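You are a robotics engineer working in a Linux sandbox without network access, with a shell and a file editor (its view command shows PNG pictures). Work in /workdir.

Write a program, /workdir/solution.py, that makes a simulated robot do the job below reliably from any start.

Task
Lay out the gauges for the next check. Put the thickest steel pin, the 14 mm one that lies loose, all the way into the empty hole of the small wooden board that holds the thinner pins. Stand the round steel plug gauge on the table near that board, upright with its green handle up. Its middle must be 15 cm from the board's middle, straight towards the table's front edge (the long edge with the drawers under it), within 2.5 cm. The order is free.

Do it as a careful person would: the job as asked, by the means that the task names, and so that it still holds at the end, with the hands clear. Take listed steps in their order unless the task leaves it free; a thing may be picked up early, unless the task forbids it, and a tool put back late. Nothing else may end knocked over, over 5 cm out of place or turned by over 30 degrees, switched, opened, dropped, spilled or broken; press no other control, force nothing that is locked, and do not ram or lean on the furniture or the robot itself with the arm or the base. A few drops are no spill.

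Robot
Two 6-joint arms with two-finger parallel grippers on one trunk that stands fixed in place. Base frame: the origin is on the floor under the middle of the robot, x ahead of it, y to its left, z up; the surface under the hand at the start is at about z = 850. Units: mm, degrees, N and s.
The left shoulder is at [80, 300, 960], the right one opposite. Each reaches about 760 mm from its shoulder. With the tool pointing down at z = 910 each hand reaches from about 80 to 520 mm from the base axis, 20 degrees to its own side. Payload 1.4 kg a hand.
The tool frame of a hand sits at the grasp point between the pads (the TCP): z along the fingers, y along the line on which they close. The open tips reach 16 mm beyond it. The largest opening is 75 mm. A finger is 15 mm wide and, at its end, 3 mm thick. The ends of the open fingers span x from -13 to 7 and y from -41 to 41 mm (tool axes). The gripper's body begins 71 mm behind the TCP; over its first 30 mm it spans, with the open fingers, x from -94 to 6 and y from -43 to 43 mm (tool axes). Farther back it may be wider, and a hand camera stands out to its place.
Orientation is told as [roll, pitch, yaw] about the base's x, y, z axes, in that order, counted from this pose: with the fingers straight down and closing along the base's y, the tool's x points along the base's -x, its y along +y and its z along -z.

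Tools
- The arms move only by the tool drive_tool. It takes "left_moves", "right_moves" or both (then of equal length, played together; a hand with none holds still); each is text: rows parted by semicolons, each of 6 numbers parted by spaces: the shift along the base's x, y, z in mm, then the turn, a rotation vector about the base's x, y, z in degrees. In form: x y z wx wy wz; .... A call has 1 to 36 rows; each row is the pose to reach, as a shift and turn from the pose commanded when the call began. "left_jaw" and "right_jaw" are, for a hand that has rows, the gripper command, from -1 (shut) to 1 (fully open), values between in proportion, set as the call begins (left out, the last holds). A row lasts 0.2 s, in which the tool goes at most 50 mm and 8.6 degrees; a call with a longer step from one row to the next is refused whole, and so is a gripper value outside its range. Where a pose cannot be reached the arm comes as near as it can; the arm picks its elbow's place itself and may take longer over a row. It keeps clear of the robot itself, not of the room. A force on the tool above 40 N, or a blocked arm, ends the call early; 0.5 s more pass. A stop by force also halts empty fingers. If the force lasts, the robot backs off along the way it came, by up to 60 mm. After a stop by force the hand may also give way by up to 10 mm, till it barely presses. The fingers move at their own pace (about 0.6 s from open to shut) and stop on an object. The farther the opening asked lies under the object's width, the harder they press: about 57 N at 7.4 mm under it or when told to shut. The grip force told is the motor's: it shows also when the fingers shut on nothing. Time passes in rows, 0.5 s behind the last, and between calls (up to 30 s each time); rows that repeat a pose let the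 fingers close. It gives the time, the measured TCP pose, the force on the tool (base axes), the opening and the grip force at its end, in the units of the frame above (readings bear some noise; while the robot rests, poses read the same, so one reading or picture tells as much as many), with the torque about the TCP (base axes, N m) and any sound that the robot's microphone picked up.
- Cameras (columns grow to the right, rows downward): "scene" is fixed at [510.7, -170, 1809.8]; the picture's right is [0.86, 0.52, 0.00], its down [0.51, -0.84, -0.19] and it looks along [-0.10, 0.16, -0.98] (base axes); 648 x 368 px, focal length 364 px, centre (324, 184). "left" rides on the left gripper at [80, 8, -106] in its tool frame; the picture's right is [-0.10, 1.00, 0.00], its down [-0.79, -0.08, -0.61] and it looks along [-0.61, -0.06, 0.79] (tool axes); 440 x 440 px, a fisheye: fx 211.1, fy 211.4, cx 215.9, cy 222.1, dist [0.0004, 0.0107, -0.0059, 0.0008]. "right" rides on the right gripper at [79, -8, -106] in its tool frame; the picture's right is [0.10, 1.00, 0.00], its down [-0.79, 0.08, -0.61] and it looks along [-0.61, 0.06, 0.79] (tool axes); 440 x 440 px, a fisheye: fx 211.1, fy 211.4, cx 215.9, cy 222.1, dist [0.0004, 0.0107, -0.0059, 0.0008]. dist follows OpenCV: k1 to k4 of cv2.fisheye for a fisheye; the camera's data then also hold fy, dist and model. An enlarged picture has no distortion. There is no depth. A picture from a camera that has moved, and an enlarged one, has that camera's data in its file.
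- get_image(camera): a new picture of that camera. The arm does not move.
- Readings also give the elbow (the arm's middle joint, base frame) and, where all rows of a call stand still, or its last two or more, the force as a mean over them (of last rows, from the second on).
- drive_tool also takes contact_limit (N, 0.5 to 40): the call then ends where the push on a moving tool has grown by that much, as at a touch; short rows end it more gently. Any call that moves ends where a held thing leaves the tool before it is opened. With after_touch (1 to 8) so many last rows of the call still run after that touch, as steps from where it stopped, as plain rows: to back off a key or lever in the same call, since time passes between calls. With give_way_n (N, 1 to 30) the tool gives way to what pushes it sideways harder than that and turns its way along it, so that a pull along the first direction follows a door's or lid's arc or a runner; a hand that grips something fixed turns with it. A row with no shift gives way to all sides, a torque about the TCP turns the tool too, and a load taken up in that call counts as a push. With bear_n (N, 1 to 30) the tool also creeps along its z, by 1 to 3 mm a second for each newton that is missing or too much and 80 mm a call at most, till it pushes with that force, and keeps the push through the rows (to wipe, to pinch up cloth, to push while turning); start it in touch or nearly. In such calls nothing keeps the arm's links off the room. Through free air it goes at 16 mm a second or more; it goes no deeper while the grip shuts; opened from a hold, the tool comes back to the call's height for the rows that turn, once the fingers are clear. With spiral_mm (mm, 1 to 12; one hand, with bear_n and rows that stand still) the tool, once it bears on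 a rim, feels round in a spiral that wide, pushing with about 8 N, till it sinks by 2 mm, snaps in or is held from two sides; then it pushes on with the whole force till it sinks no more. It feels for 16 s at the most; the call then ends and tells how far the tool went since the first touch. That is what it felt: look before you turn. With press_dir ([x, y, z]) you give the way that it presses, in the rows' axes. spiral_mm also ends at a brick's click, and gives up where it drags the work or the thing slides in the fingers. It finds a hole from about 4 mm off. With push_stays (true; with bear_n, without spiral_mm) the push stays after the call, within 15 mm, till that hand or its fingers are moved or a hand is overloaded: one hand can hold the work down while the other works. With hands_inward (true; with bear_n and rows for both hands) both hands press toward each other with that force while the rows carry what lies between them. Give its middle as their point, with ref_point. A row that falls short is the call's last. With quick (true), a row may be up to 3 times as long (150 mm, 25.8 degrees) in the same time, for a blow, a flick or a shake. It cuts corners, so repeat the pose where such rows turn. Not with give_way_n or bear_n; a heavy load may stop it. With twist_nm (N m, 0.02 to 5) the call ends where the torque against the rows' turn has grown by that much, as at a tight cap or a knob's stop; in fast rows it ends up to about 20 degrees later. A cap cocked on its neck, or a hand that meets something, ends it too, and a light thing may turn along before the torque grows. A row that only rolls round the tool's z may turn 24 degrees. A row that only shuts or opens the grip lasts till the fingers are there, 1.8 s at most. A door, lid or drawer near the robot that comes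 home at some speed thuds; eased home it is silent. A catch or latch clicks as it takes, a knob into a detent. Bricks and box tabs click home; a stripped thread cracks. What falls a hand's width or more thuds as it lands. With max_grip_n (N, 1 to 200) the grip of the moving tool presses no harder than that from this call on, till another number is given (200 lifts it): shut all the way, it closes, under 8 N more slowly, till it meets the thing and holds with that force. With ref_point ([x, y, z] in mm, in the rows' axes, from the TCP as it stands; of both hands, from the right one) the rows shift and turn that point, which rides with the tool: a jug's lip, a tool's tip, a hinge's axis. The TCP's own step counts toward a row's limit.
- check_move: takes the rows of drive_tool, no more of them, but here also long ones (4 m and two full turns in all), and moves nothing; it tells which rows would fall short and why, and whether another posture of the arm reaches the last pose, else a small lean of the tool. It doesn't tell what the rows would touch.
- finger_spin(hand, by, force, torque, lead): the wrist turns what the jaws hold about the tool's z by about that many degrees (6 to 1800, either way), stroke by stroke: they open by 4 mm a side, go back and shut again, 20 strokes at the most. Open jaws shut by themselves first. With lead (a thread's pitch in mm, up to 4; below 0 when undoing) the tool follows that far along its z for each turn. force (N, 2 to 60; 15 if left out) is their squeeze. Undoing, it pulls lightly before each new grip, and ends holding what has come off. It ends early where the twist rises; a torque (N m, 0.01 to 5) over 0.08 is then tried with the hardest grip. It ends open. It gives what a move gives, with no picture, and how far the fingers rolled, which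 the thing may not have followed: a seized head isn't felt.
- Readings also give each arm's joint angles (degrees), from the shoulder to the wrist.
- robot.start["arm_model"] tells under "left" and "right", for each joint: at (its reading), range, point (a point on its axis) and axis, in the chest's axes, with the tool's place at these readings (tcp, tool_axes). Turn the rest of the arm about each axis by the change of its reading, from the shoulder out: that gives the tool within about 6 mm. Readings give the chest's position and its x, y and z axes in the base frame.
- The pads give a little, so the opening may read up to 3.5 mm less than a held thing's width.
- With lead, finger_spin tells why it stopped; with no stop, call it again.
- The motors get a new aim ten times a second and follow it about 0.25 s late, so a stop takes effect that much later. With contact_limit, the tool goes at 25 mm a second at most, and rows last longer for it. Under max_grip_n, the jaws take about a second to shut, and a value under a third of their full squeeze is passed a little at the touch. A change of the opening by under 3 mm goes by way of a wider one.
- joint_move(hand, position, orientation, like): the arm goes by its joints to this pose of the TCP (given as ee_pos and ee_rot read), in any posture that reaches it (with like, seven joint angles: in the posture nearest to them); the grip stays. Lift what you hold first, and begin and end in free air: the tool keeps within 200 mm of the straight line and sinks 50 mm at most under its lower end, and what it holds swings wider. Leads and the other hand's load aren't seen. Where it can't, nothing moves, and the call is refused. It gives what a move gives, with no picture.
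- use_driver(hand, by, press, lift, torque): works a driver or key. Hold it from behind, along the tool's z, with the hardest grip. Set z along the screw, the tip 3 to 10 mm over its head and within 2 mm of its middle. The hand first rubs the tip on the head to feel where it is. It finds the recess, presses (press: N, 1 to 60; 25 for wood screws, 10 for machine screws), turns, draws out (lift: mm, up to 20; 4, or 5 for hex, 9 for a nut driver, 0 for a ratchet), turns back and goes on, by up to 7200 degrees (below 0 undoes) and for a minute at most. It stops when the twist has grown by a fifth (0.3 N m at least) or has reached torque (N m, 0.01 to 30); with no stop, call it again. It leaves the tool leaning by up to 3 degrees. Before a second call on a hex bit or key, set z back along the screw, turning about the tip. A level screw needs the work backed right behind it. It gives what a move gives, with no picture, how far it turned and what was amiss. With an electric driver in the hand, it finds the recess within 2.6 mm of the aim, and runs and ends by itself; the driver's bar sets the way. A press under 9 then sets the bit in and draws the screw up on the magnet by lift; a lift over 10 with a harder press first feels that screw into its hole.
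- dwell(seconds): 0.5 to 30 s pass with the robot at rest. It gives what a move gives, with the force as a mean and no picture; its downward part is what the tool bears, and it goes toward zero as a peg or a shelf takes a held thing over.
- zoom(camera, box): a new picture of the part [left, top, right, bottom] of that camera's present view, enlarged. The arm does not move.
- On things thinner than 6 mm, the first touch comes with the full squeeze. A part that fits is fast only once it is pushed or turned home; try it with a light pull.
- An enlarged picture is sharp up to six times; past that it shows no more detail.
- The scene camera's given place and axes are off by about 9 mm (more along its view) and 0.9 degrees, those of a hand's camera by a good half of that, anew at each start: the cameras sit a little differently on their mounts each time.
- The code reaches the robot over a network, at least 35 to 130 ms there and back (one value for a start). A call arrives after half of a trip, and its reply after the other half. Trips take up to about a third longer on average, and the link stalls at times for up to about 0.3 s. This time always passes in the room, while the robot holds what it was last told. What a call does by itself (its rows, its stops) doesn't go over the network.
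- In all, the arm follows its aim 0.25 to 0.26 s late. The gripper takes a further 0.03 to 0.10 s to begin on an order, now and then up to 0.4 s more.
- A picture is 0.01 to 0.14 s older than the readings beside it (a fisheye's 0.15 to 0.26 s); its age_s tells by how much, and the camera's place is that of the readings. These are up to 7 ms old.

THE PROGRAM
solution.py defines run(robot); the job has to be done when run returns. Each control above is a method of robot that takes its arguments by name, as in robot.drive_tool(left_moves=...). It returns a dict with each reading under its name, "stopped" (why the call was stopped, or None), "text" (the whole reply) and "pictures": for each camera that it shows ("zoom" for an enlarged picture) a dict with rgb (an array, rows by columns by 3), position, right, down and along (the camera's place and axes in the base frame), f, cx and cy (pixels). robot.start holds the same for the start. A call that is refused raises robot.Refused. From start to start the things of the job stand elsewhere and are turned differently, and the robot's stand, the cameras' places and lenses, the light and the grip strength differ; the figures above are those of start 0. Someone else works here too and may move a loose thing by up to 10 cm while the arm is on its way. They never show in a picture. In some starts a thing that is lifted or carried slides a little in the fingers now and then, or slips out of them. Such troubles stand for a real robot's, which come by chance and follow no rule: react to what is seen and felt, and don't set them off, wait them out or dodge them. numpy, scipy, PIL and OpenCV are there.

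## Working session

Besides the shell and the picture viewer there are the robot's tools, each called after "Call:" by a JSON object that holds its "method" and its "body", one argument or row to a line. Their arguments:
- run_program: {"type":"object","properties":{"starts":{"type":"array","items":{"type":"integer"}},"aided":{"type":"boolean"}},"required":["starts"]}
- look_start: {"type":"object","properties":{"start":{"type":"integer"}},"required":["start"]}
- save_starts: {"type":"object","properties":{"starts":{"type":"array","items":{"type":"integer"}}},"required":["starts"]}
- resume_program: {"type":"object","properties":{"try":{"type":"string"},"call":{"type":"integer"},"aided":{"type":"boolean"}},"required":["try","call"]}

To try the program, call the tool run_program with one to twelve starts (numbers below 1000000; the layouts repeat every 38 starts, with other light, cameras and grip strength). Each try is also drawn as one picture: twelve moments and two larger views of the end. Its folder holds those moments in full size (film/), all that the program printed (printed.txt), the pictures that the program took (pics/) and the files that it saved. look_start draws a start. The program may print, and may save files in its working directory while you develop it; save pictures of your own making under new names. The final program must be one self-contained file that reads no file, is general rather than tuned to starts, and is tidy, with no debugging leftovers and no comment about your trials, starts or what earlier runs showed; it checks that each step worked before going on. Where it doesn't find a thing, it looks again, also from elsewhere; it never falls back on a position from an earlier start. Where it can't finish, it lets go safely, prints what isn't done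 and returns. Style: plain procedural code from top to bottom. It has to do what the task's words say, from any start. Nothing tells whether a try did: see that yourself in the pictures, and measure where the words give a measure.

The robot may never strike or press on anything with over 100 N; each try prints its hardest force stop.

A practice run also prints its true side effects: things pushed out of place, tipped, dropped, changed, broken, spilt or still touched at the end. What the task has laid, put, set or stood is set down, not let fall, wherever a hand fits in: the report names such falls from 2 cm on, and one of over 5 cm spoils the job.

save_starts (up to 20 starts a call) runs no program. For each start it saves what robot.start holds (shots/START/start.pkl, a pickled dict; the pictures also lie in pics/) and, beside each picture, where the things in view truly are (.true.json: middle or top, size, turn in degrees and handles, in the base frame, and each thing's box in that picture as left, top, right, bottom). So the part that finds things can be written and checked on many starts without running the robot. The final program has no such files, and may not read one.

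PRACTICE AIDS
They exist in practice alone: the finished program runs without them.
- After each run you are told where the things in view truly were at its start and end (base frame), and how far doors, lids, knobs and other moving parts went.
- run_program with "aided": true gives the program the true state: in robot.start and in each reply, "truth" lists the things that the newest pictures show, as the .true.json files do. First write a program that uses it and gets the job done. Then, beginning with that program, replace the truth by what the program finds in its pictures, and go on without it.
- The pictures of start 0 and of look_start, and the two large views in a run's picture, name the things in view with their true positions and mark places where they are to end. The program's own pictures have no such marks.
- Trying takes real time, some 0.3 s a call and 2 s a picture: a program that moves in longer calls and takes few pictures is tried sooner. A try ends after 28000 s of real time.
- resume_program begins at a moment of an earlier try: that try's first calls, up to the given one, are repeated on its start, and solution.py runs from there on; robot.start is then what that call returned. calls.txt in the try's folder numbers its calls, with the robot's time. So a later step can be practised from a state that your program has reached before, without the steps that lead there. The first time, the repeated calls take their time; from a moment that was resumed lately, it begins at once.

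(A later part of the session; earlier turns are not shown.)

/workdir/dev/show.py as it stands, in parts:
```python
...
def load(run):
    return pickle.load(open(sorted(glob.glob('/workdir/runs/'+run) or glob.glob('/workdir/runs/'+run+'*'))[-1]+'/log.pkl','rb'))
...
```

```bash
cd /workdir; cat src/e_job.py
```

```text
# Keeping clear

def plug_clearance(points, things):
    radial, height = distance(points, things['plug']), points[..., 2] - TABLE
    return np.minimum(np.maximum(radial - DISC_RADIUS, height - DISC_HEIGHT), np.maximum(radial - HANDLE_RADIUS, height - PLUG_HEIGHT))


def board_clearance(points, things):
    """How far each point is from the board and the row of pins in it."""
    across, along, height = np.moveaxis((points - things['board'][0]) @ things['board'][1], -1, 0)
    return np.minimum(np.max([abs(across) - BOARD_HALF[0], abs(along) - BOARD_HALF[1], height], 0),
                      np.max([abs(across) - PIN_RADIUS, abs(along) + HOLE[1] - PIN_RADIUS, height - 2 * PIN_HALF + HOLE_DEPTH], 0))


def pin_clearance(points, things):
    """How far each point is from the loose pin, seen from above."""
    if 'pin' not in things:
        return np.full(points.shape[:-1], np.inf)
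    place, axes = things['pin']
    along = np.clip((points - place) @ axes[:, 2], -PIN_HALF, PIN_HALF)
    return distance(points, place + along[..., None] * axes[:, 2]) - PIN_RADIUS


def edge_clearance(points, things):
    return (things['edge'] - points) @ things['out']


def clearance(points, things):
    return np.minimum(plug_clearance(points, things), board_clearance(points, things))


def hull(opening):
    """Points that fill the fingers, the gripper's body and the camera, in the tool's frame."""
    fingers = [(x, side * (opening / 2 + y), 16 - back) for side in (-1, 1) for back in range(0, 76, 15)
               for x in np.linspace(6, -5 - 0.84 * back, 4) for y in (0, 2 + back ** 2 / 220)]
    body = np.mgrid[-94:6:6j, -43:43:5j, -190:-71:7j].reshape(3, -1).T
    camera = np.mgrid[25:95:4j, -23:23:3j, -121:-91:3j].reshape(3, -1).T
    return np.vstack([fingers, body, camera])


def swept(path, opening):
    """The points that the hand passes along a path of poses."""
    points = hull(opening)
    poses = path[:1] + [(a + part * (b - a), rotation(part * turn_between(a_axes, b_axes)) @ a_axes)
                        for (a, a_axes), (b, b_axes) in zip(path, path[1:]) for part in np.arange(1, 12) / 11]
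    return np.vstack([place + points @ axes.T for place, axes in poses])


def room(path, opening, things):
    return clearance(swept(path, opening), things).min()


# The plug gauge

def plug_goal(things):
    return np.r_[things['board'][0][:2], TABLE] + PLUG_DISTANCE * things['out']


def plug_route(things, goal):
    """A turning point that takes the disc round the board and the pin, without a long detour."""
    start = things['plug']
    turns = (start + goal) / 2 + np.mgrid[-150:151:15, -150:151:15, 0:1].reshape(3, -1).T
    parts = np.linspace(0, 1, 15)[:, None, None]
    points = np.vstack([start + parts * (turns - start), goal + parts * (turns - goal)])
    gaps = np.min([gap(points, things) for gap in (board_clearance, pin_clearance, edge_clearance)], 0) - DISC_RADIUS
    crowding = np.mean(np.maximum(45 - gaps, 0) ** 2, 0)
    return turns[np.argmin(distance(turns, start) + distance(turns, goal) + crowding)]


def plug_grip(place, rise=0.0):
    return place + (PLUG_HEIGHT - 23 + rise) * UP, attitude(52, bearing('right', place))


def move_plug(robot, things, goal):
    """Take the plug gauge by its handle and set it down at the goal."""
    plug, turn = things['plug'], plug_route(things, goal)
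    for back, rise, shift, tilt in ((75, 80, 20, 5), (38, 28, 5, 1.5), (0, 0, 4, 1)):
        place, axes = plug_grip(plug, rise)
        if not move(robot, 'right', [(place - back * upright(bearing('right', plug))[:, 0], axes)], 25 if rise > 50 else 12, **jaws('right', 75)):
            return
        picture = look(robot, 'right', [plug, plug + PLUG_HEIGHT * UP], 35 + 2 * shift)
        place, axes, seen = fit(picture, plug_outline, plug, np.eye(3), [shift] * 3, [tilt, tilt, 0.01])
        if seen < 0.55 or np.linalg.norm(place - plug) > 4 * shift:
            break
        plug = level('right', place, axes, axes[:, 2], TABLE)[0]
    else:
        set_jaws(robot, 'right', 0)
        if holds('right', 2 * HANDLE_RADIUS):
            offset = (plug - things['plug']) * [1, 1, 0]
            turn, goal = turn + offset, goal + offset
            # One call from lifting to setting down: at rest under this weight the arm counts as blocked.
            if not move(robot, 'right', [plug_grip(plug, 5) + (PLUG_WEIGHT,), plug_grip(plug, 22), plug_grip(turn, 22),
                                         plug_grip(goal, 22), plug_grip(goal), plug_grip(goal) + (0.0,)], 26) and holds('right', 2 * HANDLE_RADIUS):
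                move(robot, 'right', [plug_grip(np.r_[tool_pose('right')[0][:2], TABLE], -10)], 10)
        set_jaws(robot, 'right', 75)
    place, axes = tool_pose('right')
    move(robot, 'right', [(place - 60 * axes[:, 2], axes, 0.0)], 15)


# Picking the pin up

def pin_grip(pin, style, rise=0.0):
    """The tool's pose that takes a lying pin near one end, with the fingertips on the table.

    The style tells which end stays free (1 is the label's), whether that end points away from the hand's camera (1)
    or towards it (-1), and the hand's pitch and lean.
    """
    end, side, pitch, lean = style
    free = end * pin[1][:, 2]
    axes = rotation(np.radians(lean) * free) @ attitude(pitch, heading(side * free))
    depth = 16 - (PIN_RADIUS - 5 * np.sin(np.radians(pitch))) / np.cos(np.radians(pitch))
    return pin[0] - 24 * free - depth * axes[:, 2] + rise * UP, axes


def plan_pin_grip(things, choices=(('left', 1), ('left', -1), ('right', 1), ('right', -1))):
    """The hand and style of the plainest grip that is in reach and clear of the other things, or None."""
    pin = things['pin']
    slants = sorted(product((8, 15, 22, 30, 38), (0, -10, 10, -20, 20)), key=lambda slant: slant[0] + 1.5 * abs(slant[1]))
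    for hand, end in choices:
        outward = upright(bearing(hand, pin[0]))[:, 0]
        for slant, side in product(slants, (1, -1) if end * pin[1][:, 2] @ outward > 0 else (-1, 1)):
            path = [pin_grip(pin, (end, side, *slant), rise) for rise in (-10, 80)]
            if room(path, 34, things) > 5 and reachable(hand, *path, (path[0][0] + 10 * outward, path[0][1])):
                return hand, (end, side, *slant)
    return None


def pick_pin(robot, things, hand, style):
    """Lift the pin a little off the table; gives its pose in the tool's frame, or None."""
    pin, axes = things['pin'][0], lying(heading(things['pin'][1][:, 2]))
    place, tool_axes = pin_grip((pin, axes), style)
    if not move(robot, hand, [(place - 60 * upright(bearing(hand, pin))[:, 0] + 170 * UP, tool_axes)], **jaws(hand, 34)):
        return None
    for rise, shift, turn in ((80, 18, 4), (28, 4, 2), (0, 3, 1)):
        place, tool_axes = pin_grip((pin, axes), style, rise)
        if not move(robot, hand, [(place, tool_axes)] + [(place, tool_axes, -1.5)] * (rise == 0), 20 if rise > 50 else 8):
            return None
        picture = look(robot, hand, [pin - PIN_HALF * axes[:, 2], pin + PIN_HALF * axes[:, 2]], 14 + 2 * shift)
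        place, axes, seen = fit(picture, pin_outline, pin, axes, [shift, shift * 0.6, shift], [turn, turn * 1.5, 0.01])
        if seen < 0.55 or np.linalg.norm(place - pin) > 4 * shift:
            return None
        pin, axes = level(hand, place, axes, unit(UP - axes[2, 2] * axes[:, 2]), TABLE + PIN_RADIUS) if rise else (place, axes)
        axes = lying(heading(axes[:, 2]))
    place, held_axes = in_tool(hand, pin, axes)
    held = place * [1, 0, 1], align(held_axes[:, 2], unit(held_axes[:, 2] * [1, 0, 1])) @ held_axes
    set_jaws(robot, hand, 0)
    place, axes = tool_pose(hand)
    if holds(hand, 2 * PIN_RADIUS) and move(robot, hand, [(place + 35 * UP, axes, PIN_WEIGHT)], 10) and holds(hand, 2 * PIN_RADIUS):
        return held
    set_jaws(robot, hand, 34)
    return None


def holding(held, axes, end, direction):
    """The tool's pose, near these axes, that has the held pin reach from that end in that direction."""
    axes = align(axes @ held[1][:, 2], direction) @ axes
    return end - axes @ (held[0] - PIN_HALF * held[1][:, 2]), axes


def plan_laying(things, hand, held):
    """The tool's pose that lays the held pin on a free spot, if possible one well within the left hand's reach, or None."""
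    spots = plug_goal(things) + np.mgrid[-75:46:30, -150:181:30, 0:1].reshape(3, -1).T
    merits = np.minimum(np.minimum(clearance(spots, things), edge_clearance(spots, things)), 90) + 0.05 * spots[:, 1]
    options = sorted(product(zip(merits, spots), (0, 40, -40, 80, -80, 120, -120)), key=lambda option: 0.1 * abs(option[1]) - option[0][0])
    anywhere = None
    for (_, spot), turn in options:
        axes = attitude(0, bearing(hand, spot) + turn)
        pin, pin_axes = spot + PIN_RADIUS * UP, lying(heading(axes @ held[1][:, 2]))
        place, axes = holding(held, axes, pin - PIN_HALF * pin_axes[:, 2], pin_axes[:, 2])
        place = place + max(TABLE - swept([(place, axes)], 14)[:, 2].min(), 0) * UP
        path = [(place, axes), (place + 60 * UP, axes)]
        if room(path, 34, things) > 20 and reachable(hand, *path):
            if plan_pin_grip({**things, 'pin': (pin + 30 * upright(bearing('left', pin))[:, 0], pin_axes)}, [('left', 1)]):
                return place, axes
            anywhere = anywhere or (place, axes)
    return anywhere


def lay_pin(robot, things, hand, held):
    """Put the held pin back on the table."""
    park(robot, 'right' if hand == 'left' else 'left')
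    pose = plan_laying(things, hand, held)
    dbg('LAY', hand, pose and pose[0])
    if not pose:
        return
    (now, now_axes), (place, axes) = tool_pose(hand), pose
    for height in (935, 990, 1060):
        way = [(np.r_[now[:2], max(now[2] + 20, height)], now_axes), (np.r_[place[:2], height], axes)]
        if room(way, 34, things) > 45:
            break
    if move(robot, hand, way + [(place + 30 * UP, axes)], 20):
        # The hand stays behind its aim once it has met the table.
        for depth in (12, 24, 36):
            move(robot, hand, [(place - depth * UP, axes, 0.0)], 5)
            if tool_pose(hand)[0][2] > place[2] - depth + 6:
                break
        set_jaws(robot, hand, 34)
        STATE['label side'] = axes @ held[1][:, 2]
        move(robot, hand, [(place + 70 * UP, axes)], 10)


# Passing the pin to the right hand

def grip_for_hole():
    """The pose in the right tool's frame of a pin that is held near its top, ready for the hole."""
    axes = attitude(HOLE_PITCH, 0).T
    return np.array([0, 0, 3.0]) - 24 * axes[:, 2], axes


def plan_meeting(things, held):
    """The right tool's pose and the left hand's way to it: low, over a free part of the table and far from its edge."""
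    now, now_axes = tool_pose('left')
    spots = np.mgrid[400:561:20, -120:211:30, 1045:1196:30].reshape(3, -1).T.astype(float)
    below = spots * [1, 1, 0] + TABLE * UP
    risk = np.maximum(70 - clearance(below, things), 0) + np.maximum(155 - edge_clearance(below, things), 0)
    # The hand turns so that the free end points up; the swing is the angle between the two hands' fingers, seen from above.
    pitch, roll, swings = (80, 0, (105, 120, 90)) if held[1][0, 2] < 0 else (52, -165, (120, 105, 135))
    enough = min(30, room([(now, now_axes)], 14, things) - 3)
    for spot in spots[np.argsort(spots[:, 2] + 2 * risk + 0.1 * distance(spots, now))]:
        yaw = bearing('right', spot)
        for height, swing in product((945, 1010), swings):
            left_axes = attitude(pitch, yaw - swing, roll)
            direction = left_axes @ held[1][:, 2]
            right = spot, align(UP, direction) @ attitude(HOLE_PITCH, yaw)
            end = spot + right[1] @ grip_for_hole()[0] - PIN_HALF * direction
            meet, wait = (holding(held, left_axes, end + rise * direction, direction) for rise in (15, -55))
            first, last = np.r_[now[:2], height], wait[0] - 45 * left_axes[:, 2]
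            way = [(first, now_axes), ((first + last) / 2, attitude(40, yaw - swing, roll / 2)), (last, left_axes), wait]
            if (room(way[:2], 14, things) > enough and room(way[1:] + [meet], 34, things) > 30 and room([right], 40, things) > 25
                    and reachable('left', *way[2:], meet) and reachable('right', right, (spot + 15 * UP, right[1]))):
                return right, way
    return None


def hand_over(robot, things, held):
    """Bring the pin's free end up between the right hand's fingers, under its camera; True once that hand alone has it."""
    plan = plan_meeting(things, held)
    if not plan or not move(robot, 'left', plan[1][:3]) or not move(robot, 'right', [plan[0]], **jaws('right', 40)):
        return False
    middle, axes = from_tool('right', grip_for_hole())
    direction = axes[:, 2]
    frame = [middle + 50 * direction, middle - 80 * direction]
    background = look(robot, 'right', frame, 15)
    for below, shift, turn in [(55, 14, 4), (25, 5, 2), (0, 3, 1.5)] + [(0, 2, 1)] * 4:
        move(robot, 'left', [holding(held, plan[1][-1][1], middle - (PIN_HALF + below) * direction, direction)], 12 if below > 50 else 8)
        if not holds('left', 2 * PIN_RADIUS):
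            return False
        picture = look(robot, 'right', frame, 15)
        place, axes, seen = fit(picture, pin_top_outline, *from_tool('left', held), [shift] * 3, [turn, turn, 0.01], background)
        truth()
        if seen < 0.5:
            return False
        held, middle = in_tool('left', place, axes), from_tool('right', grip_for_hole())[0]
        dbg('offset', (place - middle) @ from_tool('right', grip_for_hole())[1], np.degrees(np.cross(axes[:, 2], direction)))
        if np.linalg.norm(place - middle) < 2.5:
            break
    if np.linalg.norm(place - middle) > 7:
        return False
    set_jaws(robot, 'right', 0)
    if not holds('right', 2 * PIN_RADIUS):
        set_jaws(robot, 'right', 40)
        return False
    set_jaws(robot, 'left', 34)
    STATE['left load'], STATE['right load'] = 0.0, PIN_WEIGHT
    place, axes = tool_pose('left')
    move(robot, 'left', [(place - 70 * axes[:, 2], axes)], 12)
    park(robot, 'left')
    return holds('right', 2 * PIN_RADIUS)
```

```bash
cd /workdir; cat src/f_insert.py; cat dev/build.sh; cat dev/final.py
```

```text
# Putting the pin into the hole

def hole_in(board):
    return board[0] + board[1] @ HOLE


def over_hole(held, board, ahead, rise, lean):
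    """The right tool's pose with the pin's tip that far beyond and above the hole, its top leaning towards the robot."""
    yaw = bearing('right', hole_in(board))
    tip = hole_in(board) + upright(yaw) @ [ahead, 0, rise]
    return holding(held, attitude(HOLE_PITCH, yaw), tip, upright(yaw) @ [-np.sin(np.radians(lean)), 0, np.cos(np.radians(lean))])


def tip_height(held, board):
    pin, axes = from_tool('right', held)
    dbg('tip-hole', (pin - PIN_HALF * axes[:, 2] - hole_in(board)) @ upright(bearing('right', hole_in(board))), 'lean', np.degrees(axes[:, 2] - UP) @ upright(bearing('right', hole_in(board))), 'held', held[0])
    return (pin - PIN_HALF * axes[:, 2] - hole_in(board))[2]


def see_board(robot, board, outline, shift, tilt):
    """The board's pose as the right hand sees it, with that hand levelled on it, or None."""
    corners = [board[0] + board[1] @ (BOARD_HALF * [x, y, z]) for x in (-1, 1) for y in (-1, 1) for z in (-2, 0)]
    place, axes, seen = fit(look(robot, 'right', corners, 6 + 2 * shift), outline, *board, [shift] * 3, [tilt, tilt, max(tilt, 2)])
    truth()
    return level('right', place, axes, axes[:, 2], TABLE + 2 * BOARD_HALF[2]) if seen > 0.55 else None


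def see_pin(robot, held, outline, shift, turn):
    """The pose in the right tool's frame of the pin between its fingers, or None."""
    pin, axes = from_tool('right', held)
    picture = look(robot, 'right', [pin + PIN_HALF * axes[:, 2], pin - PIN_HALF * axes[:, 2]], 10 + 2 * shift)
    pin, axes, seen = fit(picture, outline, pin, axes, [3, 1.5, shift], [1, turn, 0.01])
    return in_tool('right', pin, axes) if seen > 0.45 else None


def label_down(robot):
    """Whether the right hand's camera shows the label at the lower end of the pin that it holds."""
    place, axes = end_for_end(*from_tool('right', see_pin(robot, grip_for_hole(), pin_outline, 4, 4) or grip_for_hole()))
    contrast = label_contrast(look(robot, 'right', [place, place + PIN_HALF * axes[:, 2]], 18), place, axes)
    dbg('LABEL', 'down', contrast)
    return contrast > 0.08


def hover(robot, held, board, ahead, rise, shift, turn):
    """Hold the pin over the hole and look at both anew; gives their poses, or None."""
    if move(robot, 'right', [over_hole(held, board, ahead, rise, 8) + (PIN_WEIGHT,)], 20 if rise > 50 else 10) and holds('right', 2 * PIN_RADIUS):
        board, held = see_board(robot, board, board_and_hole_outline, shift, turn), see_pin(robot, held, pin_outline, 4, 4)
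        if board and held:
            tip_height(held, board)
            return held, board
    return None


def seat_pin(robot, held, board):
    """Push the pin home and let go of it; gives how deep it then stands."""
    for beyond, wiggle in ((0, 0.7), (4, 1.2), (8, 1.8)):
        move(robot, 'right', [over_hole(held, board, -3, -HOLE_DEPTH - beyond, 0)], 3, wiggle, **jaws('right', 0))
        tip_height(held, board)
        set_jaws(robot, 'right', 26)
        held = see_pin(robot, held, pin_top_outline, 6, 2) or held
        board = see_board(robot, board, board_outline, 4, 1) or board
        depth = -tip_height(held, board)
        if depth > HOLE_DEPTH - 2.5:
            break
    place, axes = tool_pose('right')
    move(robot, 'right', [(place - 30 * axes[:, 2], axes, 0.0), (place - 50 * axes[:, 2] + 70 * UP, axes)], 10)
    return depth


def insert_pin(robot, things):
    """Bring the pin from the right hand into the hole; gives how deep it stands there, or None if it didn't go in."""
    held, board, (place, axes) = grip_for_hole(), things['board'], tool_pose('right')
    move(robot, 'right', [(place + max(1085 - place[2], 0) * UP, axes), over_hole(held, board, -70, 140, 8)])
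    found = hover(robot, held, board, -40, 85, 16, 4) or hover(robot, held, board, -80, 120, 30, 6)
    checkpoint('hole', found=found, things=things)
    for _ in range(5):
        found = found and hover(robot, *found, 3, 13, 4, 2)
        if not found:
            break
        held, board = found
        hand = swept([over_hole(held, board, 0, 0, 13), over_hole(held, board, 0, -HOLE_DEPTH, 0)], 26)
        if hand[:, 2].min() < TABLE + 3 or plug_clearance(hand + things['board'][0] - board[0], things).min() < 15:
            break
        # The leaning pin is drawn back over the hole, swaying, till its low edge drops in; then it is raised upright.
        move(robot, 'right', [over_hole(held, board, 4, 8, 13), over_hole(held, board, 4, 0, 12), over_hole(held, board, 4, 0, 12) + (-0.7,)], 5)
        gap = np.clip(tip_height(held, board) - 1, 0, 8)
        if gap:
            move(robot, 'right', [over_hole(held, board, 4, -gap, 12)], 2)
            tip_height(held, board)
        move(robot, 'right', [over_hole(held, board, -6, -1 - gap, 6)], 0.6, 1.5)
        tip_height(held, board)
        move(robot, 'right', [over_hole(held, board, -4, -7 - gap, 0)], 2, 0.7)
        held = holds('right', 2 * PIN_RADIUS) and see_pin(robot, held, pin_top_outline, 2, 2)
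        if held and tip_height(held, board) < -3:
            return seat_pin(robot, held, board)
        move(robot, 'right', [over_hole(*found, 0, 0, 0) + (PIN_WEIGHT,), over_hole(*found, 0, 25, 4)], 6)
    return None


# The job

def place_pin(robot, things):
    """Take the loose pin to the hole; gives how deep it stands there, or None if it is loose again."""
    grip = plan_pin_grip(things)
    dbg('grip', grip)
    held = grip and pick_pin(robot, things, *grip)
    if not held:
        return None
    hand, (free_end, *_) = grip
    if hand == 'left' and free_end == 1 and hand_over(robot, things, held):
        hand, held = 'right', grip_for_hole()
        if STATE['pin turns'] < 2 and label_down(robot):
            STATE['pin turns'], held = STATE['pin turns'] + 1, end_for_end(*held)
        else:
            depth = insert_pin(robot, things)
            if depth is not None:
                return depth
    for _ in range(3):
        if holds(hand, 2 * PIN_RADIUS):
            lay_pin(robot, things, hand, held)
    return None


def plug_spot(things):
    """Where the plug gauge is to stand next: at its goal, or aside while it would keep the hand from the pin there."""
    goal, plug = plug_goal(things), things['plug']
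    if 'pin' not in things:
        return goal
    spots = goal, goal + 240 * np.cross(UP, things['out'])
    if any(distance(plug, spot) < PLUG_SLACK for spot in spots) and plan_pin_grip(things):
        return plug
    for spot in spots:
        if distance(plug, spot) > PLUG_SLACK and pin_clearance(spot, things) > DISC_RADIUS + 10 and plan_pin_grip({**things, 'plug': spot}):
            return spot
    return plug


def run(robot):
    STATE.clear()
    STATE.update(robot.start, **{'lenses': robot.start['pictures'], 'label side': -upright(0)[:, 0], 'pin turns': 0})
    for hand in ('left', 'right'):
        STATE.update({hand + ' load': 0.0, hand + ' lead': np.zeros(6), hand + ' error': (np.zeros(6), np.zeros(3))})
        calibrate(robot, hand)
    depth, plug_placed = None, False
    for rounds_left in range(23, -1, -1):
        things = find_things(robot, depth is None and rounds_left > 3)
        plug_placed = things and distance(things['plug'], plug_goal(things)) < PLUG_SLACK
        if not things or not rounds_left or (plug_placed and 'pin' not in things):
            break
        spot = plug_spot(things)
        dbg('ROUND', rounds_left, 'plug off', things['plug'] - plug_goal(things), 'spot', spot)
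        if distance(things['plug'], spot) >= PLUG_SLACK:
            move_plug(robot, things, spot)
        else:
            depth = place_pin(robot, things)
    dbg('END', depth, things and things['plug'] - plug_goal(things))
    if depth is None or depth < HOLE_DEPTH - 2.5:
        print('Not done: the 14 mm pin is not all the way in its hole.')
    if not plug_placed:
        print('Not done: the plug gauge does not stand 15 cm in front of the board.')
#!/bin/bash
# build.sh [extra.py] : development build with logging
cd /workdir; cat src/[a-f]_*.py $1 dev/logwrap.py > solution.py; python3 -m py_compile solution.py && wc -l solution.py
# final.py : src without the debugging lines -> solution.py
import glob,re,py_compile
text=''.join(open(f).read() for f in sorted(glob.glob('/workdir/src/[a-f]_*.py')))
lines=[l for l in text.split('\n') if not re.match(r'\s*(dbg|truth|note_fit|checkpoint)\(',l) and not l.endswith('# DEV')]
open('/workdir/solution.py','w').write('\n'.join(lines).rstrip()+'\n'); py_compile.compile('/workdir/solution.py',doraise=True); print(len(lines),'lines, longest',max(map(len,lines)))
```

```bash
cd /workdir; cat dev/logwrap.py; cat dev/fits.py; cat dev/digest.py; ls runs | tail -8; grep -n "" runs/029_start3/notes.txt | sed -n 1,10p
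```

```text
# ---- development logging ----
import pickle as _pk, sys as _sys
_NOTES = []; _FITS = []
def dbg(*a):
    _NOTES.append('%3d ' % LOG.n + ' '.join(str(np.round(x, 2 if np.ndim(x) == 0 else 1)) if isinstance(x, (float, np.floating, np.ndarray)) else str(x) for x in a))
def note_fit(picture, outline, place, axes, best):
    px = []
    for P, A in ((place, axes), best[:2]):
        px.append(project(picture, outline((picture['position'] - P) @ A)[:, :3] @ A.T + P))
    f = _sys._getframe(1).f_locals
    _FITS.append(dict(n=LOG.last_pic, name=outline.__name__, px=px, seen=best[2], guess=(place, axes), best=best, shift=f['shift'], turn=f['turn'], bg=f['background'] is not None,
                      view={k: picture[k] for k in ('position', 'right', 'down', 'along')}, caller=_sys._getframe(2).f_code.co_name))
    dbg('fit', outline.__name__[:-8], best[0], 'd', (best[0] - place) @ axes, np.degrees(turn_between(axes, best[1])) @ axes, 'seen', best[2])
class _Log:
    def __init__(s, robot):
        s._r = robot; s.start = robot.start; s.Refused = robot.Refused; s.log = []; s.n = 0; s.truth = {}; s.last_pic = 0
        s._add('start', {}, robot.start)
    def _add(s, name, kw, r):
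        f = _sys._getframe(2); st = []
        while f and len(st) < 8:
            st.append(f.f_code.co_name); f = f.f_back
        e = {k: v for k, v in r.items() if k not in ('pictures',)}
        e['pictures'] = {c: {a: (b if a != 'rgb' else cv2.imencode('.png', b[..., ::-1])[1]) for a, b in p.items()} for c, p in r.get('pictures', {}).items()}
        if e['pictures']: s.last_pic = s.n
        s.log.append(dict(n=s.n, name=name, kw=kw, r=e, stack=st, tag=None))
        for t in r.get('truth') or []: s.truth[t['name'], str(t.get('size'))] = dict(t, n=s.n)
        for l in r['text'].split('\n'):
            if 'out of reach' in l: dbg('REACH', l[:150])
            if 'sound' in l.lower() or 'heard' in l.lower(): dbg('SOUND', l[:150])
        if r.get('stopped') and name != 'start': dbg('STOPPED', r['stopped'][:150])
    def __getattr__(s, name):
        fn = getattr(s._r, name)
        def call(**kw):
            s.n += 1
            r = fn(**kw); s._add(name, kw, r); return r
        return call
def truth():
    out = []
    for t in LOG.truth.values():
        n = {'pin gauge': 'pin' if t.get('size', [0])[0] == 14 else None, 'plug gauge': 'plug', 'pin gauge block': 'board'}.get(t['name'])
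        if n and t['n'] == LOG.last_pic: out.append('%s %s yaw %s tilt %s' % (n, t['centre'], t['yaw'], t['tilt']))
    if out: dbg('TRUE', '; '.join(out))
def checkpoint(name, **kw):
    dbg('CHECKPOINT', name); _pk.dump((LOG.n, {k: v for k, v in STATE.items() if k != 'pictures'}, kw), open('cp_%s.pkl' % name, 'wb'))
_run = globals().get('experiment') or run
def run(robot):
    np.set_printoptions(precision=2, suppress=True, linewidth=200)
    L = _Log(robot); globals()['LOG'] = L; del _NOTES[:]; del _FITS[:]
    try:
        _run(L)
    except Exception:
        import traceback
        _NOTES.append(traceback.format_exc()); print(traceback.format_exc()[-300:])
    finally:
        _pk.dump(L.log, open('log.pkl', 'wb')); _pk.dump(_FITS, open('fits.pkl', 'wb')); open('notes.txt', 'w').write('\n'.join(_NOTES) + '\n')
import sys; from show import *
run=sys.argv[1]; sel=sys.argv[2]; cols=int(sys.argv[3]) if len(sys.argv)>3 else 4; s=float(sys.argv[4]) if len(sys.argv)>4 else 1
ims=[]
for run in run.split(','):
    L=load(run); F=pickle.load(open('/workdir/runs/'+run+'/fits.pkl','rb'))
    for e,c,p in pics(L):
        fs=[f for f in F if f['n']==e['n']]; n=e['n']; name=' '.join(f['name'] for f in fs); stack=e['stack']; seen=min([f['seen'] for f in fs] or [1]); cam=e['kw'].get('camera',c)
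        if not eval(sel): continue
        im=cv2.resize((255*(p['rgb']/255.)**.75).astype('u1'),None,fx=s,fy=s,interpolation=cv2.INTER_CUBIC if s>1 else cv2.INTER_AREA)
        for f in fs:
            for px,col,st in zip(f['px'],[(0,120,255),(255,0,0)],(3,1)):
                for u,v in np.clip(px[::st],-99,2000): cv2.circle(im,(int(((u+.5)*s-.5)*16),int(((v+.5)*s-.5)*16)),14,col,-1,cv2.LINE_AA,4)
        ims.append((im,'%s:%d '%(run[9:],n)+' '.join('%.2f'%f['seen'] for f in fs)))
sheet(ims[:24],cols); print(len(ims))
# digest.py runs : one short paragraph a run
import sys,glob,pickle,re,numpy as np,collections
np.set_printoptions(precision=1,suppress=True,linewidth=200)
for d in sorted(sum((glob.glob('/workdir/runs/'+r) for r in sys.argv[1].split(',')),[]),key=lambda d:(d.split('/')[-1][:3],int(d.split('start')[-1]))):
    F=pickle.load(open(d+'/fits.pkl','rb')); N=open(d+'/notes.txt').read().split('\n'); S=collections.defaultdict(list)
    for f in F: S[f['caller'][:7]+':'+f['name'][:-8]].append(f['seen'])
    print('==',d.split('/')[-1],' '.join('%s %d-%d'%(k,100*min(v),100*max(v)) for k,v in S.items()))
    ev=[]
    for l in N:
        w=l.split()
        if len(w)<2: continue
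        if w[1]=='ROUND': ev.append('R%s%s'%(w[0],re.sub(r'\.\d*','',re.search(r'\[.*?\]',l).group()).replace('  ',' ')))
        if w[1]=='grip': ev.append('grip'+re.sub(r'array|\s','',l[l.index('grip')+4:]))
        if w[1] in('STOPPED','REACH','SOUND','REFUSED','LAY'): ev.append('!!'+l[:95].strip())
        if w[1]=='offset': ev.append('o%.0f'%np.linalg.norm(np.array(re.search(r'\[(.*?)\]',l).group(1).split(),float)))
        if w[1]=='tip-hole': ev.append('t'+','.join('%.0f'%float(x) for x in re.search(r'\[(.*?)\]',l).group(1).split())); held=l[l.index('held'):]
        if w[1]=='LABEL': ev.append('L'+' '.join(w[2:4] if w[2]=='down' else w[2:3]))
        if w[1]=='TRUE' and ' pin ' in l: tilt=re.search(r'pin \[.*?\] yaw \S+ tilt (\d+)',l).group(1)
        if w[1]=='END': ev.append(l[4:]+' '+globals().get('held','')+' TILT '+globals().get('tilt',''))
        if 'Error' in l: ev.append('!!'+l)
    t=' '.join(ev); print('   ',t if len(t)<1100 else t[:800]+' ... '+t[-250:])
028_start11
028_start20
028_start34
028_start7
029_start11
029_start20
029_start25
029_start3
1:  2 fit  [395.  296.7 893.2] d [ 3.2 -3.  -0.5] [ 0.  0. -0.] seen 0.86
2:  4 fit  [ 403.4 -302.2  882. ] d [-7.1  0.6  2.5] [ 0. -0. -0.] seen 0.92
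3:  5 move left [ 300.  370. 1090.] miss [ 0.7 -0.1  0.5] [-0.3 -0.1 -0.3]
4:  6 move right [ 300. -370. 1090.] miss [ 1.5 -0.5  0.4] [ 0.3  0.  -0. ]
5:  7 TRUE pin [435.0, 200.0, 857.0] yaw -90.0 tilt 90; plug [540.0, -11.0, 912.0] yaw 6.0 tilt 0
6:  8 fit board_and_hole [608.3  67.6 875. ] d [ 0.3 -0.4 -5. ] [-0.2 -0.   0.6] seen 0.99
7:  9 fit plug [518.8 -24.3 849.5] d [ 1.  -2.5 -0.5] [-0.2  0.1 -0. ] seen 0.84
8: 10 fit pin [411.9 184.8 855.6] d [ 2.8 -1.4 -0.1] [ 0.   0.2 -0. ] seen 0.96
9: 11 LABEL 0.06 [ 1.  0. -0.]
10: 11 SURVEY scene board [608.32  67.61 875.  ] plug [518.82 -24.33 849.53] edge [312.    67.61 850.  ] out [-1.   -0.02 -0.  ] pin [411.87 184.83 855.57]
```

```bash
cd /workdir; awk '$1>=172 && $1<=200' runs/029_start3/notes.txt | cut -c1-220; cd dev; python3 fits.py 029_start3 "n in (180,181,182,183,184,185,188,189)" 4 0.8
```

```text
172 jaws left 13.2
173 STOPPED stopped in row 7 (left hand): the held thing left the tool; the commanded pose is now the measured one
174 jaws left 34.1
175 move left [ 300.  370. 1090.] miss [ 2.  -2.1 -0.2] [-0.3 -0.1 -0.1]
176 TRUE pin [385.0, -39.0, 857.0] yaw -121.0 tilt 90; plug [478.0, 82.0, 912.0] yaw 16.0 tilt 0
177 fit board_and_hole [608.3  67.6 874.9] d [ 0.3 -1.4 -5.1] [-0.2 -0.   0.6] seen 0.99
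178 fit plug [456.5  67.7 849.2] d [-1.5  1.4 -0.8] [-0.1  0.2  0. ] seen 0.75
179 fit plug [594.7 507.8 850.4] d [4.4 6.9 0.4] [ 0.  0. -0.] seen 0.05
180 fit pin [364.9 -53.5 856.5] d [ 0.2 -0.5  1.2] [ 0.  -0.2  0. ] seen 0.98
181 LABEL -0.73 [ 0.9 -0.5  0. ]
181 SURVEY scene board [608.34  67.63 874.92] plug [456.51  67.66 849.19] edge [312.    67.63 850.  ] out [-1. -0. -0.] pin [364.86 -53.52 856.51]
181 ROUND 16 plug off [-1.8  0.  -0.8] spot [456.5  67.7 849.2]
181 grip ('left', (1, 1, 15, 0))
182 move left [ 302.7    5.3 1036.3] miss [ 2.3 -5.4  9.7] [2.3 1.9 0.3]
183 move left [341.9 -40.1 946.3] miss [-0.1  3.5 -1.5] [0.6 0.4 0. ]
185 fit pin [408.8 -52.  900.2] d [23.4 43.7 37.2] [ 3.3  2.  -0. ] seen 0.55
185 level left [  0.   0. -55.] [-14.8   6.   -0.2]
186 move left [398.8 -48.  894.7] miss [ 1.5 -2.3  0.9] [1.3 1.4 0.2]
188 fit pin [431.8 -51.8 858.9] d [12.1  1.9  4.4] [ 0.   1.8 -0. ] seen 0.35
189 move left [ 300.  370. 1090.] miss [-6.6 -1.2  8.5] [-1.6  5.7  0. ]
190 TRUE pin [385.0, -39.0, 857.0] yaw -121.0 tilt 90; plug [478.0, 82.0, 912.0] yaw 16.0 tilt 0
191 fit board_and_hole [608.3  67.6 875.1] d [ 0.3 -0.4 -4.9] [-0.2 -0.   0.6] seen 0.99
192 fit plug [456.4  67.7 849.2] d [-2.4  1.5 -0.8] [-0.   0.2  0. ] seen 0.76
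193 fit pin [364.9 -53.5 856.5] d [ 0.9 -0.5 -1.5] [ 0.  -0.2  0. ] seen 0.98
194 LABEL -0.72 [ 0.9 -0.5  0. ]
194 SURVEY scene board [608.29  67.6  875.05] plug [456.43  67.74 849.21] edge [312.   67.6 850. ] out [-1. -0. -0.] pin [364.86 -53.53 856.54]
194 ROUND 15 plug off [-1.9  0.1 -0.8] spot [456.4  67.7 849.2]
194 grip ('left', (1, 1, 22, 0))
195 move left [ 301.6    6.  1036.3] miss [ 1.5 -3.9 15.7] [4.5 3.8 0.6]
196 move left [340.7 -39.5 946.3] miss [-0.3  0.7 -0.4] [ 0.4  0.2 -0. ]
198 fit pin [437.1 -54.3 856.8] d [35.7  0.2 62.8] [ 5.1  3.3 -0. ] seen 0.6
199 move left [ 300.  370. 1090.] miss [-5.4  1.3 12.6] [-1.   4.3 -0.2]
200 TRUE pin [385.0, -39.0, 857.0] yaw -121.0 tilt 90; plug [478.0, 82.0, 912.0] yaw 16.0 tilt 0
4
```

View /workdir/pics/a.png

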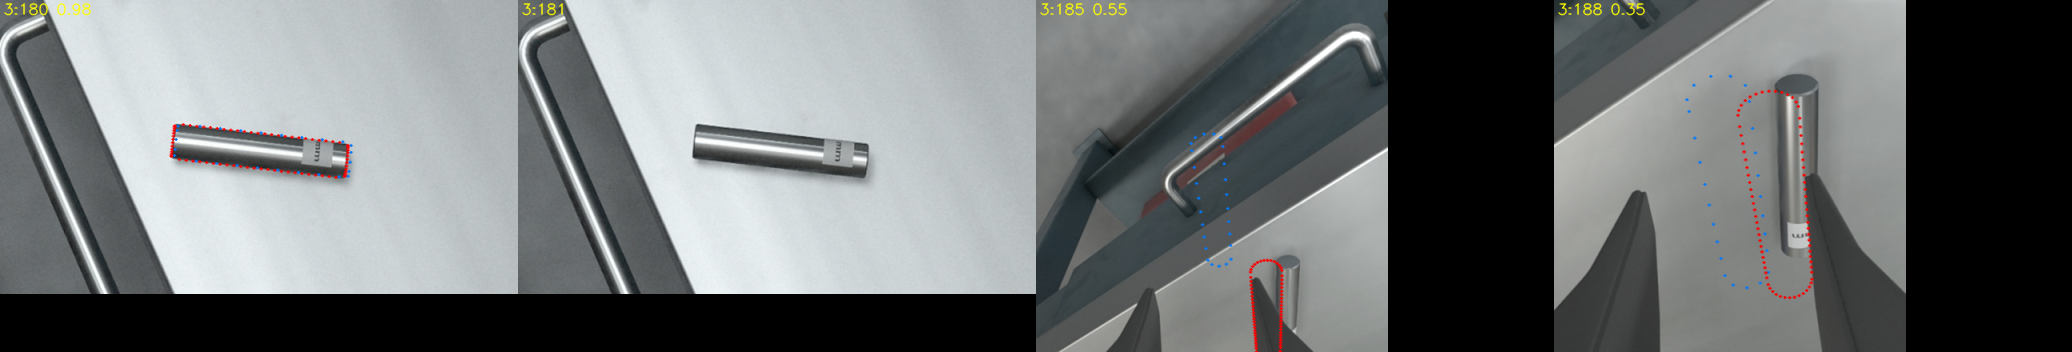

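```bash
cd /workdir; grep -E "level left|grip \(|fit pin \[.*seen" runs/029_start3/notes.txt | awk '$1<=190' | grep -vE "d \[ *-?[0-9.]+ +-?[0-9.]+ +-?[0-9.]+\] \[ *-?0\. +-?[0-9.]+ +-?0\. *\] seen 0.9[5-9]" | cut -c1-130 | head -70
cat > dev/t30.py <<'E'
import glob,pickle,numpy as np,collections
np.set_printoptions(precision=2,suppress=True,linewidth=200)
S=collections.defaultdict(list)
for d in sorted(glob.glob('/workdir/runs/02[0-9]_*')):
    try: F=pickle.load(open(d+'/fits.pkl','rb'))
    except Exception: continue
    for f in F:
        if f['caller'] in('pick_pin','move_plug','see_board','hand_over','see_pin'):
            S[f['caller'],f['name'][:-8],tuple(np.round(f['shift'],1))].append((f['seen'],np.linalg.norm(f['best'][0]-f['guess'][0]),d[14:],f['n']))
for k,v in sorted(S.items()):
    s=np.array([x[0] for x in v]); d=np.array([x[1] for x in v])
    print(k,len(v),'seen pct',np.percentile(s,[0,5,10,25,50]),'dist pct',np.percentile(d,[50,90,100]))
    if k[0]=='pick_pin': print('     low:',[(round(x[0],2),round(x[1]),x[2],x[3]) for x in sorted(v) if x[0]<0.75 and not(x[2]=='029_start3' and x[3]>190)])
E
python3 dev/t30.py
```

```text
 50 grip ('left', (1, 1, 8, 0))
 54 fit pin [429.7 208.2 850.4] d [23.3 -5.2 18. ] [ 4.8  0.3 -0. ] seen 0.87
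 54 level left [0.  0.  2.8] [-4.5  1.6  0. ]
 57 fit pin [457.  205.  857.1] d [-1.8  0.1 -0.3] [ 0.3 -0.1  0. ] seen 0.91
 57 level left [0.  0.  2.6] [-4.9  1.7 -0. ]
 60 fit pin [458.  202.9 857.4] d [-2.   0.4 -0.6] [ 0.2 -0.3  0. ] seen 0.89
 87 fit pin [ 474.4  155.2 1021.2] d [-5.  -0.  -3.3] [ 0.4  0.1 -0. ] seen 0.79
102 grip ('left', (1, 1, 15, 0))
106 fit pin [442.  -56.  861.6] d [37.9  5.2 32.8] [-0.   0.2  0. ] seen 0.87
106 level left [ 0.   0.  -1.9] [-4.8  1.7 -0. ]
109 fit pin [442.4 -57.3 855.4] d [-1.  -1.6  1. ] [-0.1  0.1 -0. ] seen 0.92
109 level left [ 0.   0.  -0.3] [-4.7  1.7 -0. ]
112 fit pin [440.1 -58.  857. ] d [-1.7  0.  -1.2] [ 0.1 -0.2 -0. ] seen 0.73
122 grip ('left', (1, 1, 15, 0))
126 fit pin [433.6 -53.9 856.7] d [37.5  0.4 31.9] [ 4.3  0.7 -0. ] seen 0.92
126 level left [ 0.   0.  -6.7] [-8.7  3.4 -0.1]
129 fit pin [453.4 -64.7 853.5] d [ 0.9 -3.5 -1.2] [ 0.5 -1.  -0. ] seen 0.9
129 level left [ 0.   0.  -3.6] [-9.1  3.5 -0.1]
132 fit pin [451.6 -64.3 856.3] d [-0.4 -0.7 -4. ] [-0.6 -0.2  0. ] seen 0.75
142 grip ('left', (1, 1, 15, 0))
146 fit pin [434.8 -49.4 863.8] d [39.8  7.5 53.4] [ 1.6  1.6 -0. ] seen 0.86
146 level left [  0.    0.  -13.4] [-10.6   4.1  -0.1]
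149 fit pin [440.2 -50.  852.8] d [ 2.5 -4.2 -3.8] [-1.8 -1.6 -0. ] seen 0.62
149 level left [ 0.  0. -8.] [-8.9  3.7 -0.1]
152 fit pin [429.6 -44.9 852.9] d [-1.4 -4.1 -3. ] [ 0.4 -0.7  0. ] seen 0.72
161 grip ('left', (1, 1, 15, 0))
165 fit pin [430.6 -48.7 858.8] d [39.6  2.2 53.4] [ 1.4  1.4 -0. ] seen 0.72
165 level left [  0.    0.  -12.4] [-10.2   4.3  -0.1]
168 fit pin [435.4 -49.4 849.9] d [ 2.1 -7.1 -3.4] [ 1.5 -1.4  0. ] seen 0.84
168 level left [ 0.   0.  -6.5] [-11.7   4.6  -0.1]
171 fit pin [436.3 -51.4 855.5] d [-0.9 -1.5 -5.8] [-1.2 -1.  -0. ] seen 0.71
181 grip ('left', (1, 1, 15, 0))
185 fit pin [408.8 -52.  900.2] d [23.4 43.7 37.2] [ 3.3  2.  -0. ] seen 0.55
185 level left [  0.   0. -55.] [-14.8   6.   -0.2]
188 fit pin [431.8 -51.8 858.9] d [12.1  1.9  4.4] [ 0.   1.8 -0. ] seen 0.35
('hand_over', 'pin_top', (np.int64(2), np.int64(2), np.int64(2))) 58 seen pct [0.65 0.71 0.73 0.77 0.83] dist pct [0.74 1.66 8.29]
('hand_over', 'pin_top', (np.int64(3), np.int64(3), np.int64(3))) 54 seen pct [0.41 0.65 0.7  0.75 0.81] dist pct [1.09 2.16 2.88]
('hand_over', 'pin_top', (np.int64(4), np.int64(4), np.int64(4))) 7 seen pct [0.49 0.52 0.55 0.63 0.7 ] dist pct [ 6.64 10.6  11.4 ]
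('hand_over', 'pin_top', (np.int64(5), np.int64(5), np.int64(5))) 48 seen pct [0.67 0.73 0.76 0.84 0.88] dist pct [1.59 3.52 8.58]
('hand_over', 'pin_top', (np.int64(14), np.int64(14), np.int64(14))) 55 seen pct [0.51 0.67 0.71 0.76 0.81] dist pct [15.84 24.93 49.2 ]
('move_plug', 'plug', (np.int64(4), np.int64(4), np.int64(4))) 71 seen pct [0.68 0.7  0.71 0.74 0.77] dist pct [1.71 3.35 6.48]
('move_plug', 'plug', (np.int64(5), np.int64(5), np.int64(5))) 77 seen pct [0.12 0.23 0.69 0.73 0.77] dist pct [ 2.4   5.34 14.71]
('move_plug', 'plug', (np.int64(20), np.int64(20), np.int64(20))) 82 seen pct [0.25 0.7  0.76 0.78 0.8 ] dist pct [ 21.17  55.71 111.02]
('pick_pin', 'pin', (np.float64(3.0), np.float64(1.8), np.float64(3.0))) 109 seen pct [0.48 0.7  0.72 0.78 0.83] dist pct [0.98 3.6  7.68]
     low: [(np.float64(0.48), 3, '021_start23', 168), (np.float64(0.52), 6, '028_start20', 255), (np.float64(0.55), 8, '028_start20', 405), (np.float64(0.66), 3, '021_start19', 151), (np.float64(0.67), 1, '020_start22', 165), (np.float64(0.7), 6, '021_start20', 101), (np.float64(0.7), 3, '028_start20', 224), (np.float64(0.71), 6, '029_start3', 171), (np.float64(0.71), 0, '029_start20', 207), (np.float64(0.72), 1, '023_start25', 42), (np.float64(0.72), 5, '029_start3', 152), (np.float64(0.72), 4, '021_start19', 118), (np.float64(0.72), 1, '022_start25', 57), (np.float64(0.73), 2, '029_start25', 104), (np.float64(0.73), 2, '029_start3', 112), (np.float64(0.75), 1, '029_start20', 76), (np.float64(0.75), 1, '028_start20', 62)]
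('pick_pin', 'pin', (np.float64(4.0), np.float64(2.4), np.float64(4.0))) 115 seen pct [0.23 0.55 0.65 0.86 0.89] dist pct [ 2.12  7.36 14.15]
     low: [(np.float64(0.29), 14, '023_start20', 37), (np.float64(0.31), 12, '020_start18', 59), (np.float64(0.35), 13, '029_start3', 188), (np.float64(0.54), 10, '021_start23', 210), (np.float64(0.55), 9, '021_start23', 165), (np.float64(0.59), 7, '028_start20', 402), (np.float64(0.59), 14, '028_start20', 252), (np.float64(0.62), 6, '029_start3', 149), (np.float64(0.62), 6, '028_start34', 93), (np.float64(0.64), 2, '024_start1', 181), (np.float64(0.65), 13, '028_start20', 221), (np.float64(0.75), 11, '029_start20', 227)]
('pick_pin', 'pin', (np.float64(18.0), np.float64(10.8), np.float64(18.0))) 137 seen pct [0.24 0.54 0.59 0.87 0.95] dist pct [19.19 72.67 74.93]
     low: [(np.float64(0.52), 13, '021_start23', 198), (np.float64(0.53), 29, '021_start23', 153), (np.float64(0.55), 62, '029_start3', 185), (np.float64(0.59), 23, '021_start23', 162), (np.float64(0.59), 21, '021_start23', 207), (np.float64(0.61), 10, '029_start20', 224), (np.float64(0.63), 20, '021_start23', 177), (np.float64(0.69), 63, '028_start20', 399), (np.float64(0.72), 67, '029_start3', 165)]
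('see_board', 'board', (np.int64(4), np.int64(4), np.int64(4))) 47 seen pct [0.56 0.64 0.67 0.72 0.8 ] dist pct [ 2.99  6.19 10.24]
('see_board', 'board', (np.int64(16), np.int64(16), np.int64(16))) 11 seen pct [0.87 0.87 0.88 0.9  0.92] dist pct [14.38 30.09 30.46]
('see_board', 'board_and_hole', (np.int64(4), np.int64(4), np.int64(4))) 25 seen pct [0.79 0.8  0.81 0.83 0.84] dist pct [2.16 4.45 5.18]
('see_board', 'board_and_hole', (np.int64(16), np.int64(16), np.int64(16))) 24 seen pct [0.77 0.8  0.83 0.84 0.88] dist pct [19.35 34.64 49.91]
('see_pin', 'pin', (np.float64(3.0), np.float64(1.5), np.float64(4.0))) 88 seen pct [0.57 0.64 0.67 0.7  0.73] dist pct [1.91 4.45 6.78]
('see_pin', 'pin_top', (np.float64(3.0), np.float64(1.5), np.float64(2.0))) 35 seen pct [0.59 0.63 0.64 0.67 0.72] dist pct [0.57 1.05 1.62]
('see_pin', 'pin_top', (np.float64(3.0), np.float64(1.5), np.float64(6.0))) 36 seen pct [0.51 0.58 0.73 0.77 0.84] dist pct [ 2.99  9.06 12.05]
```

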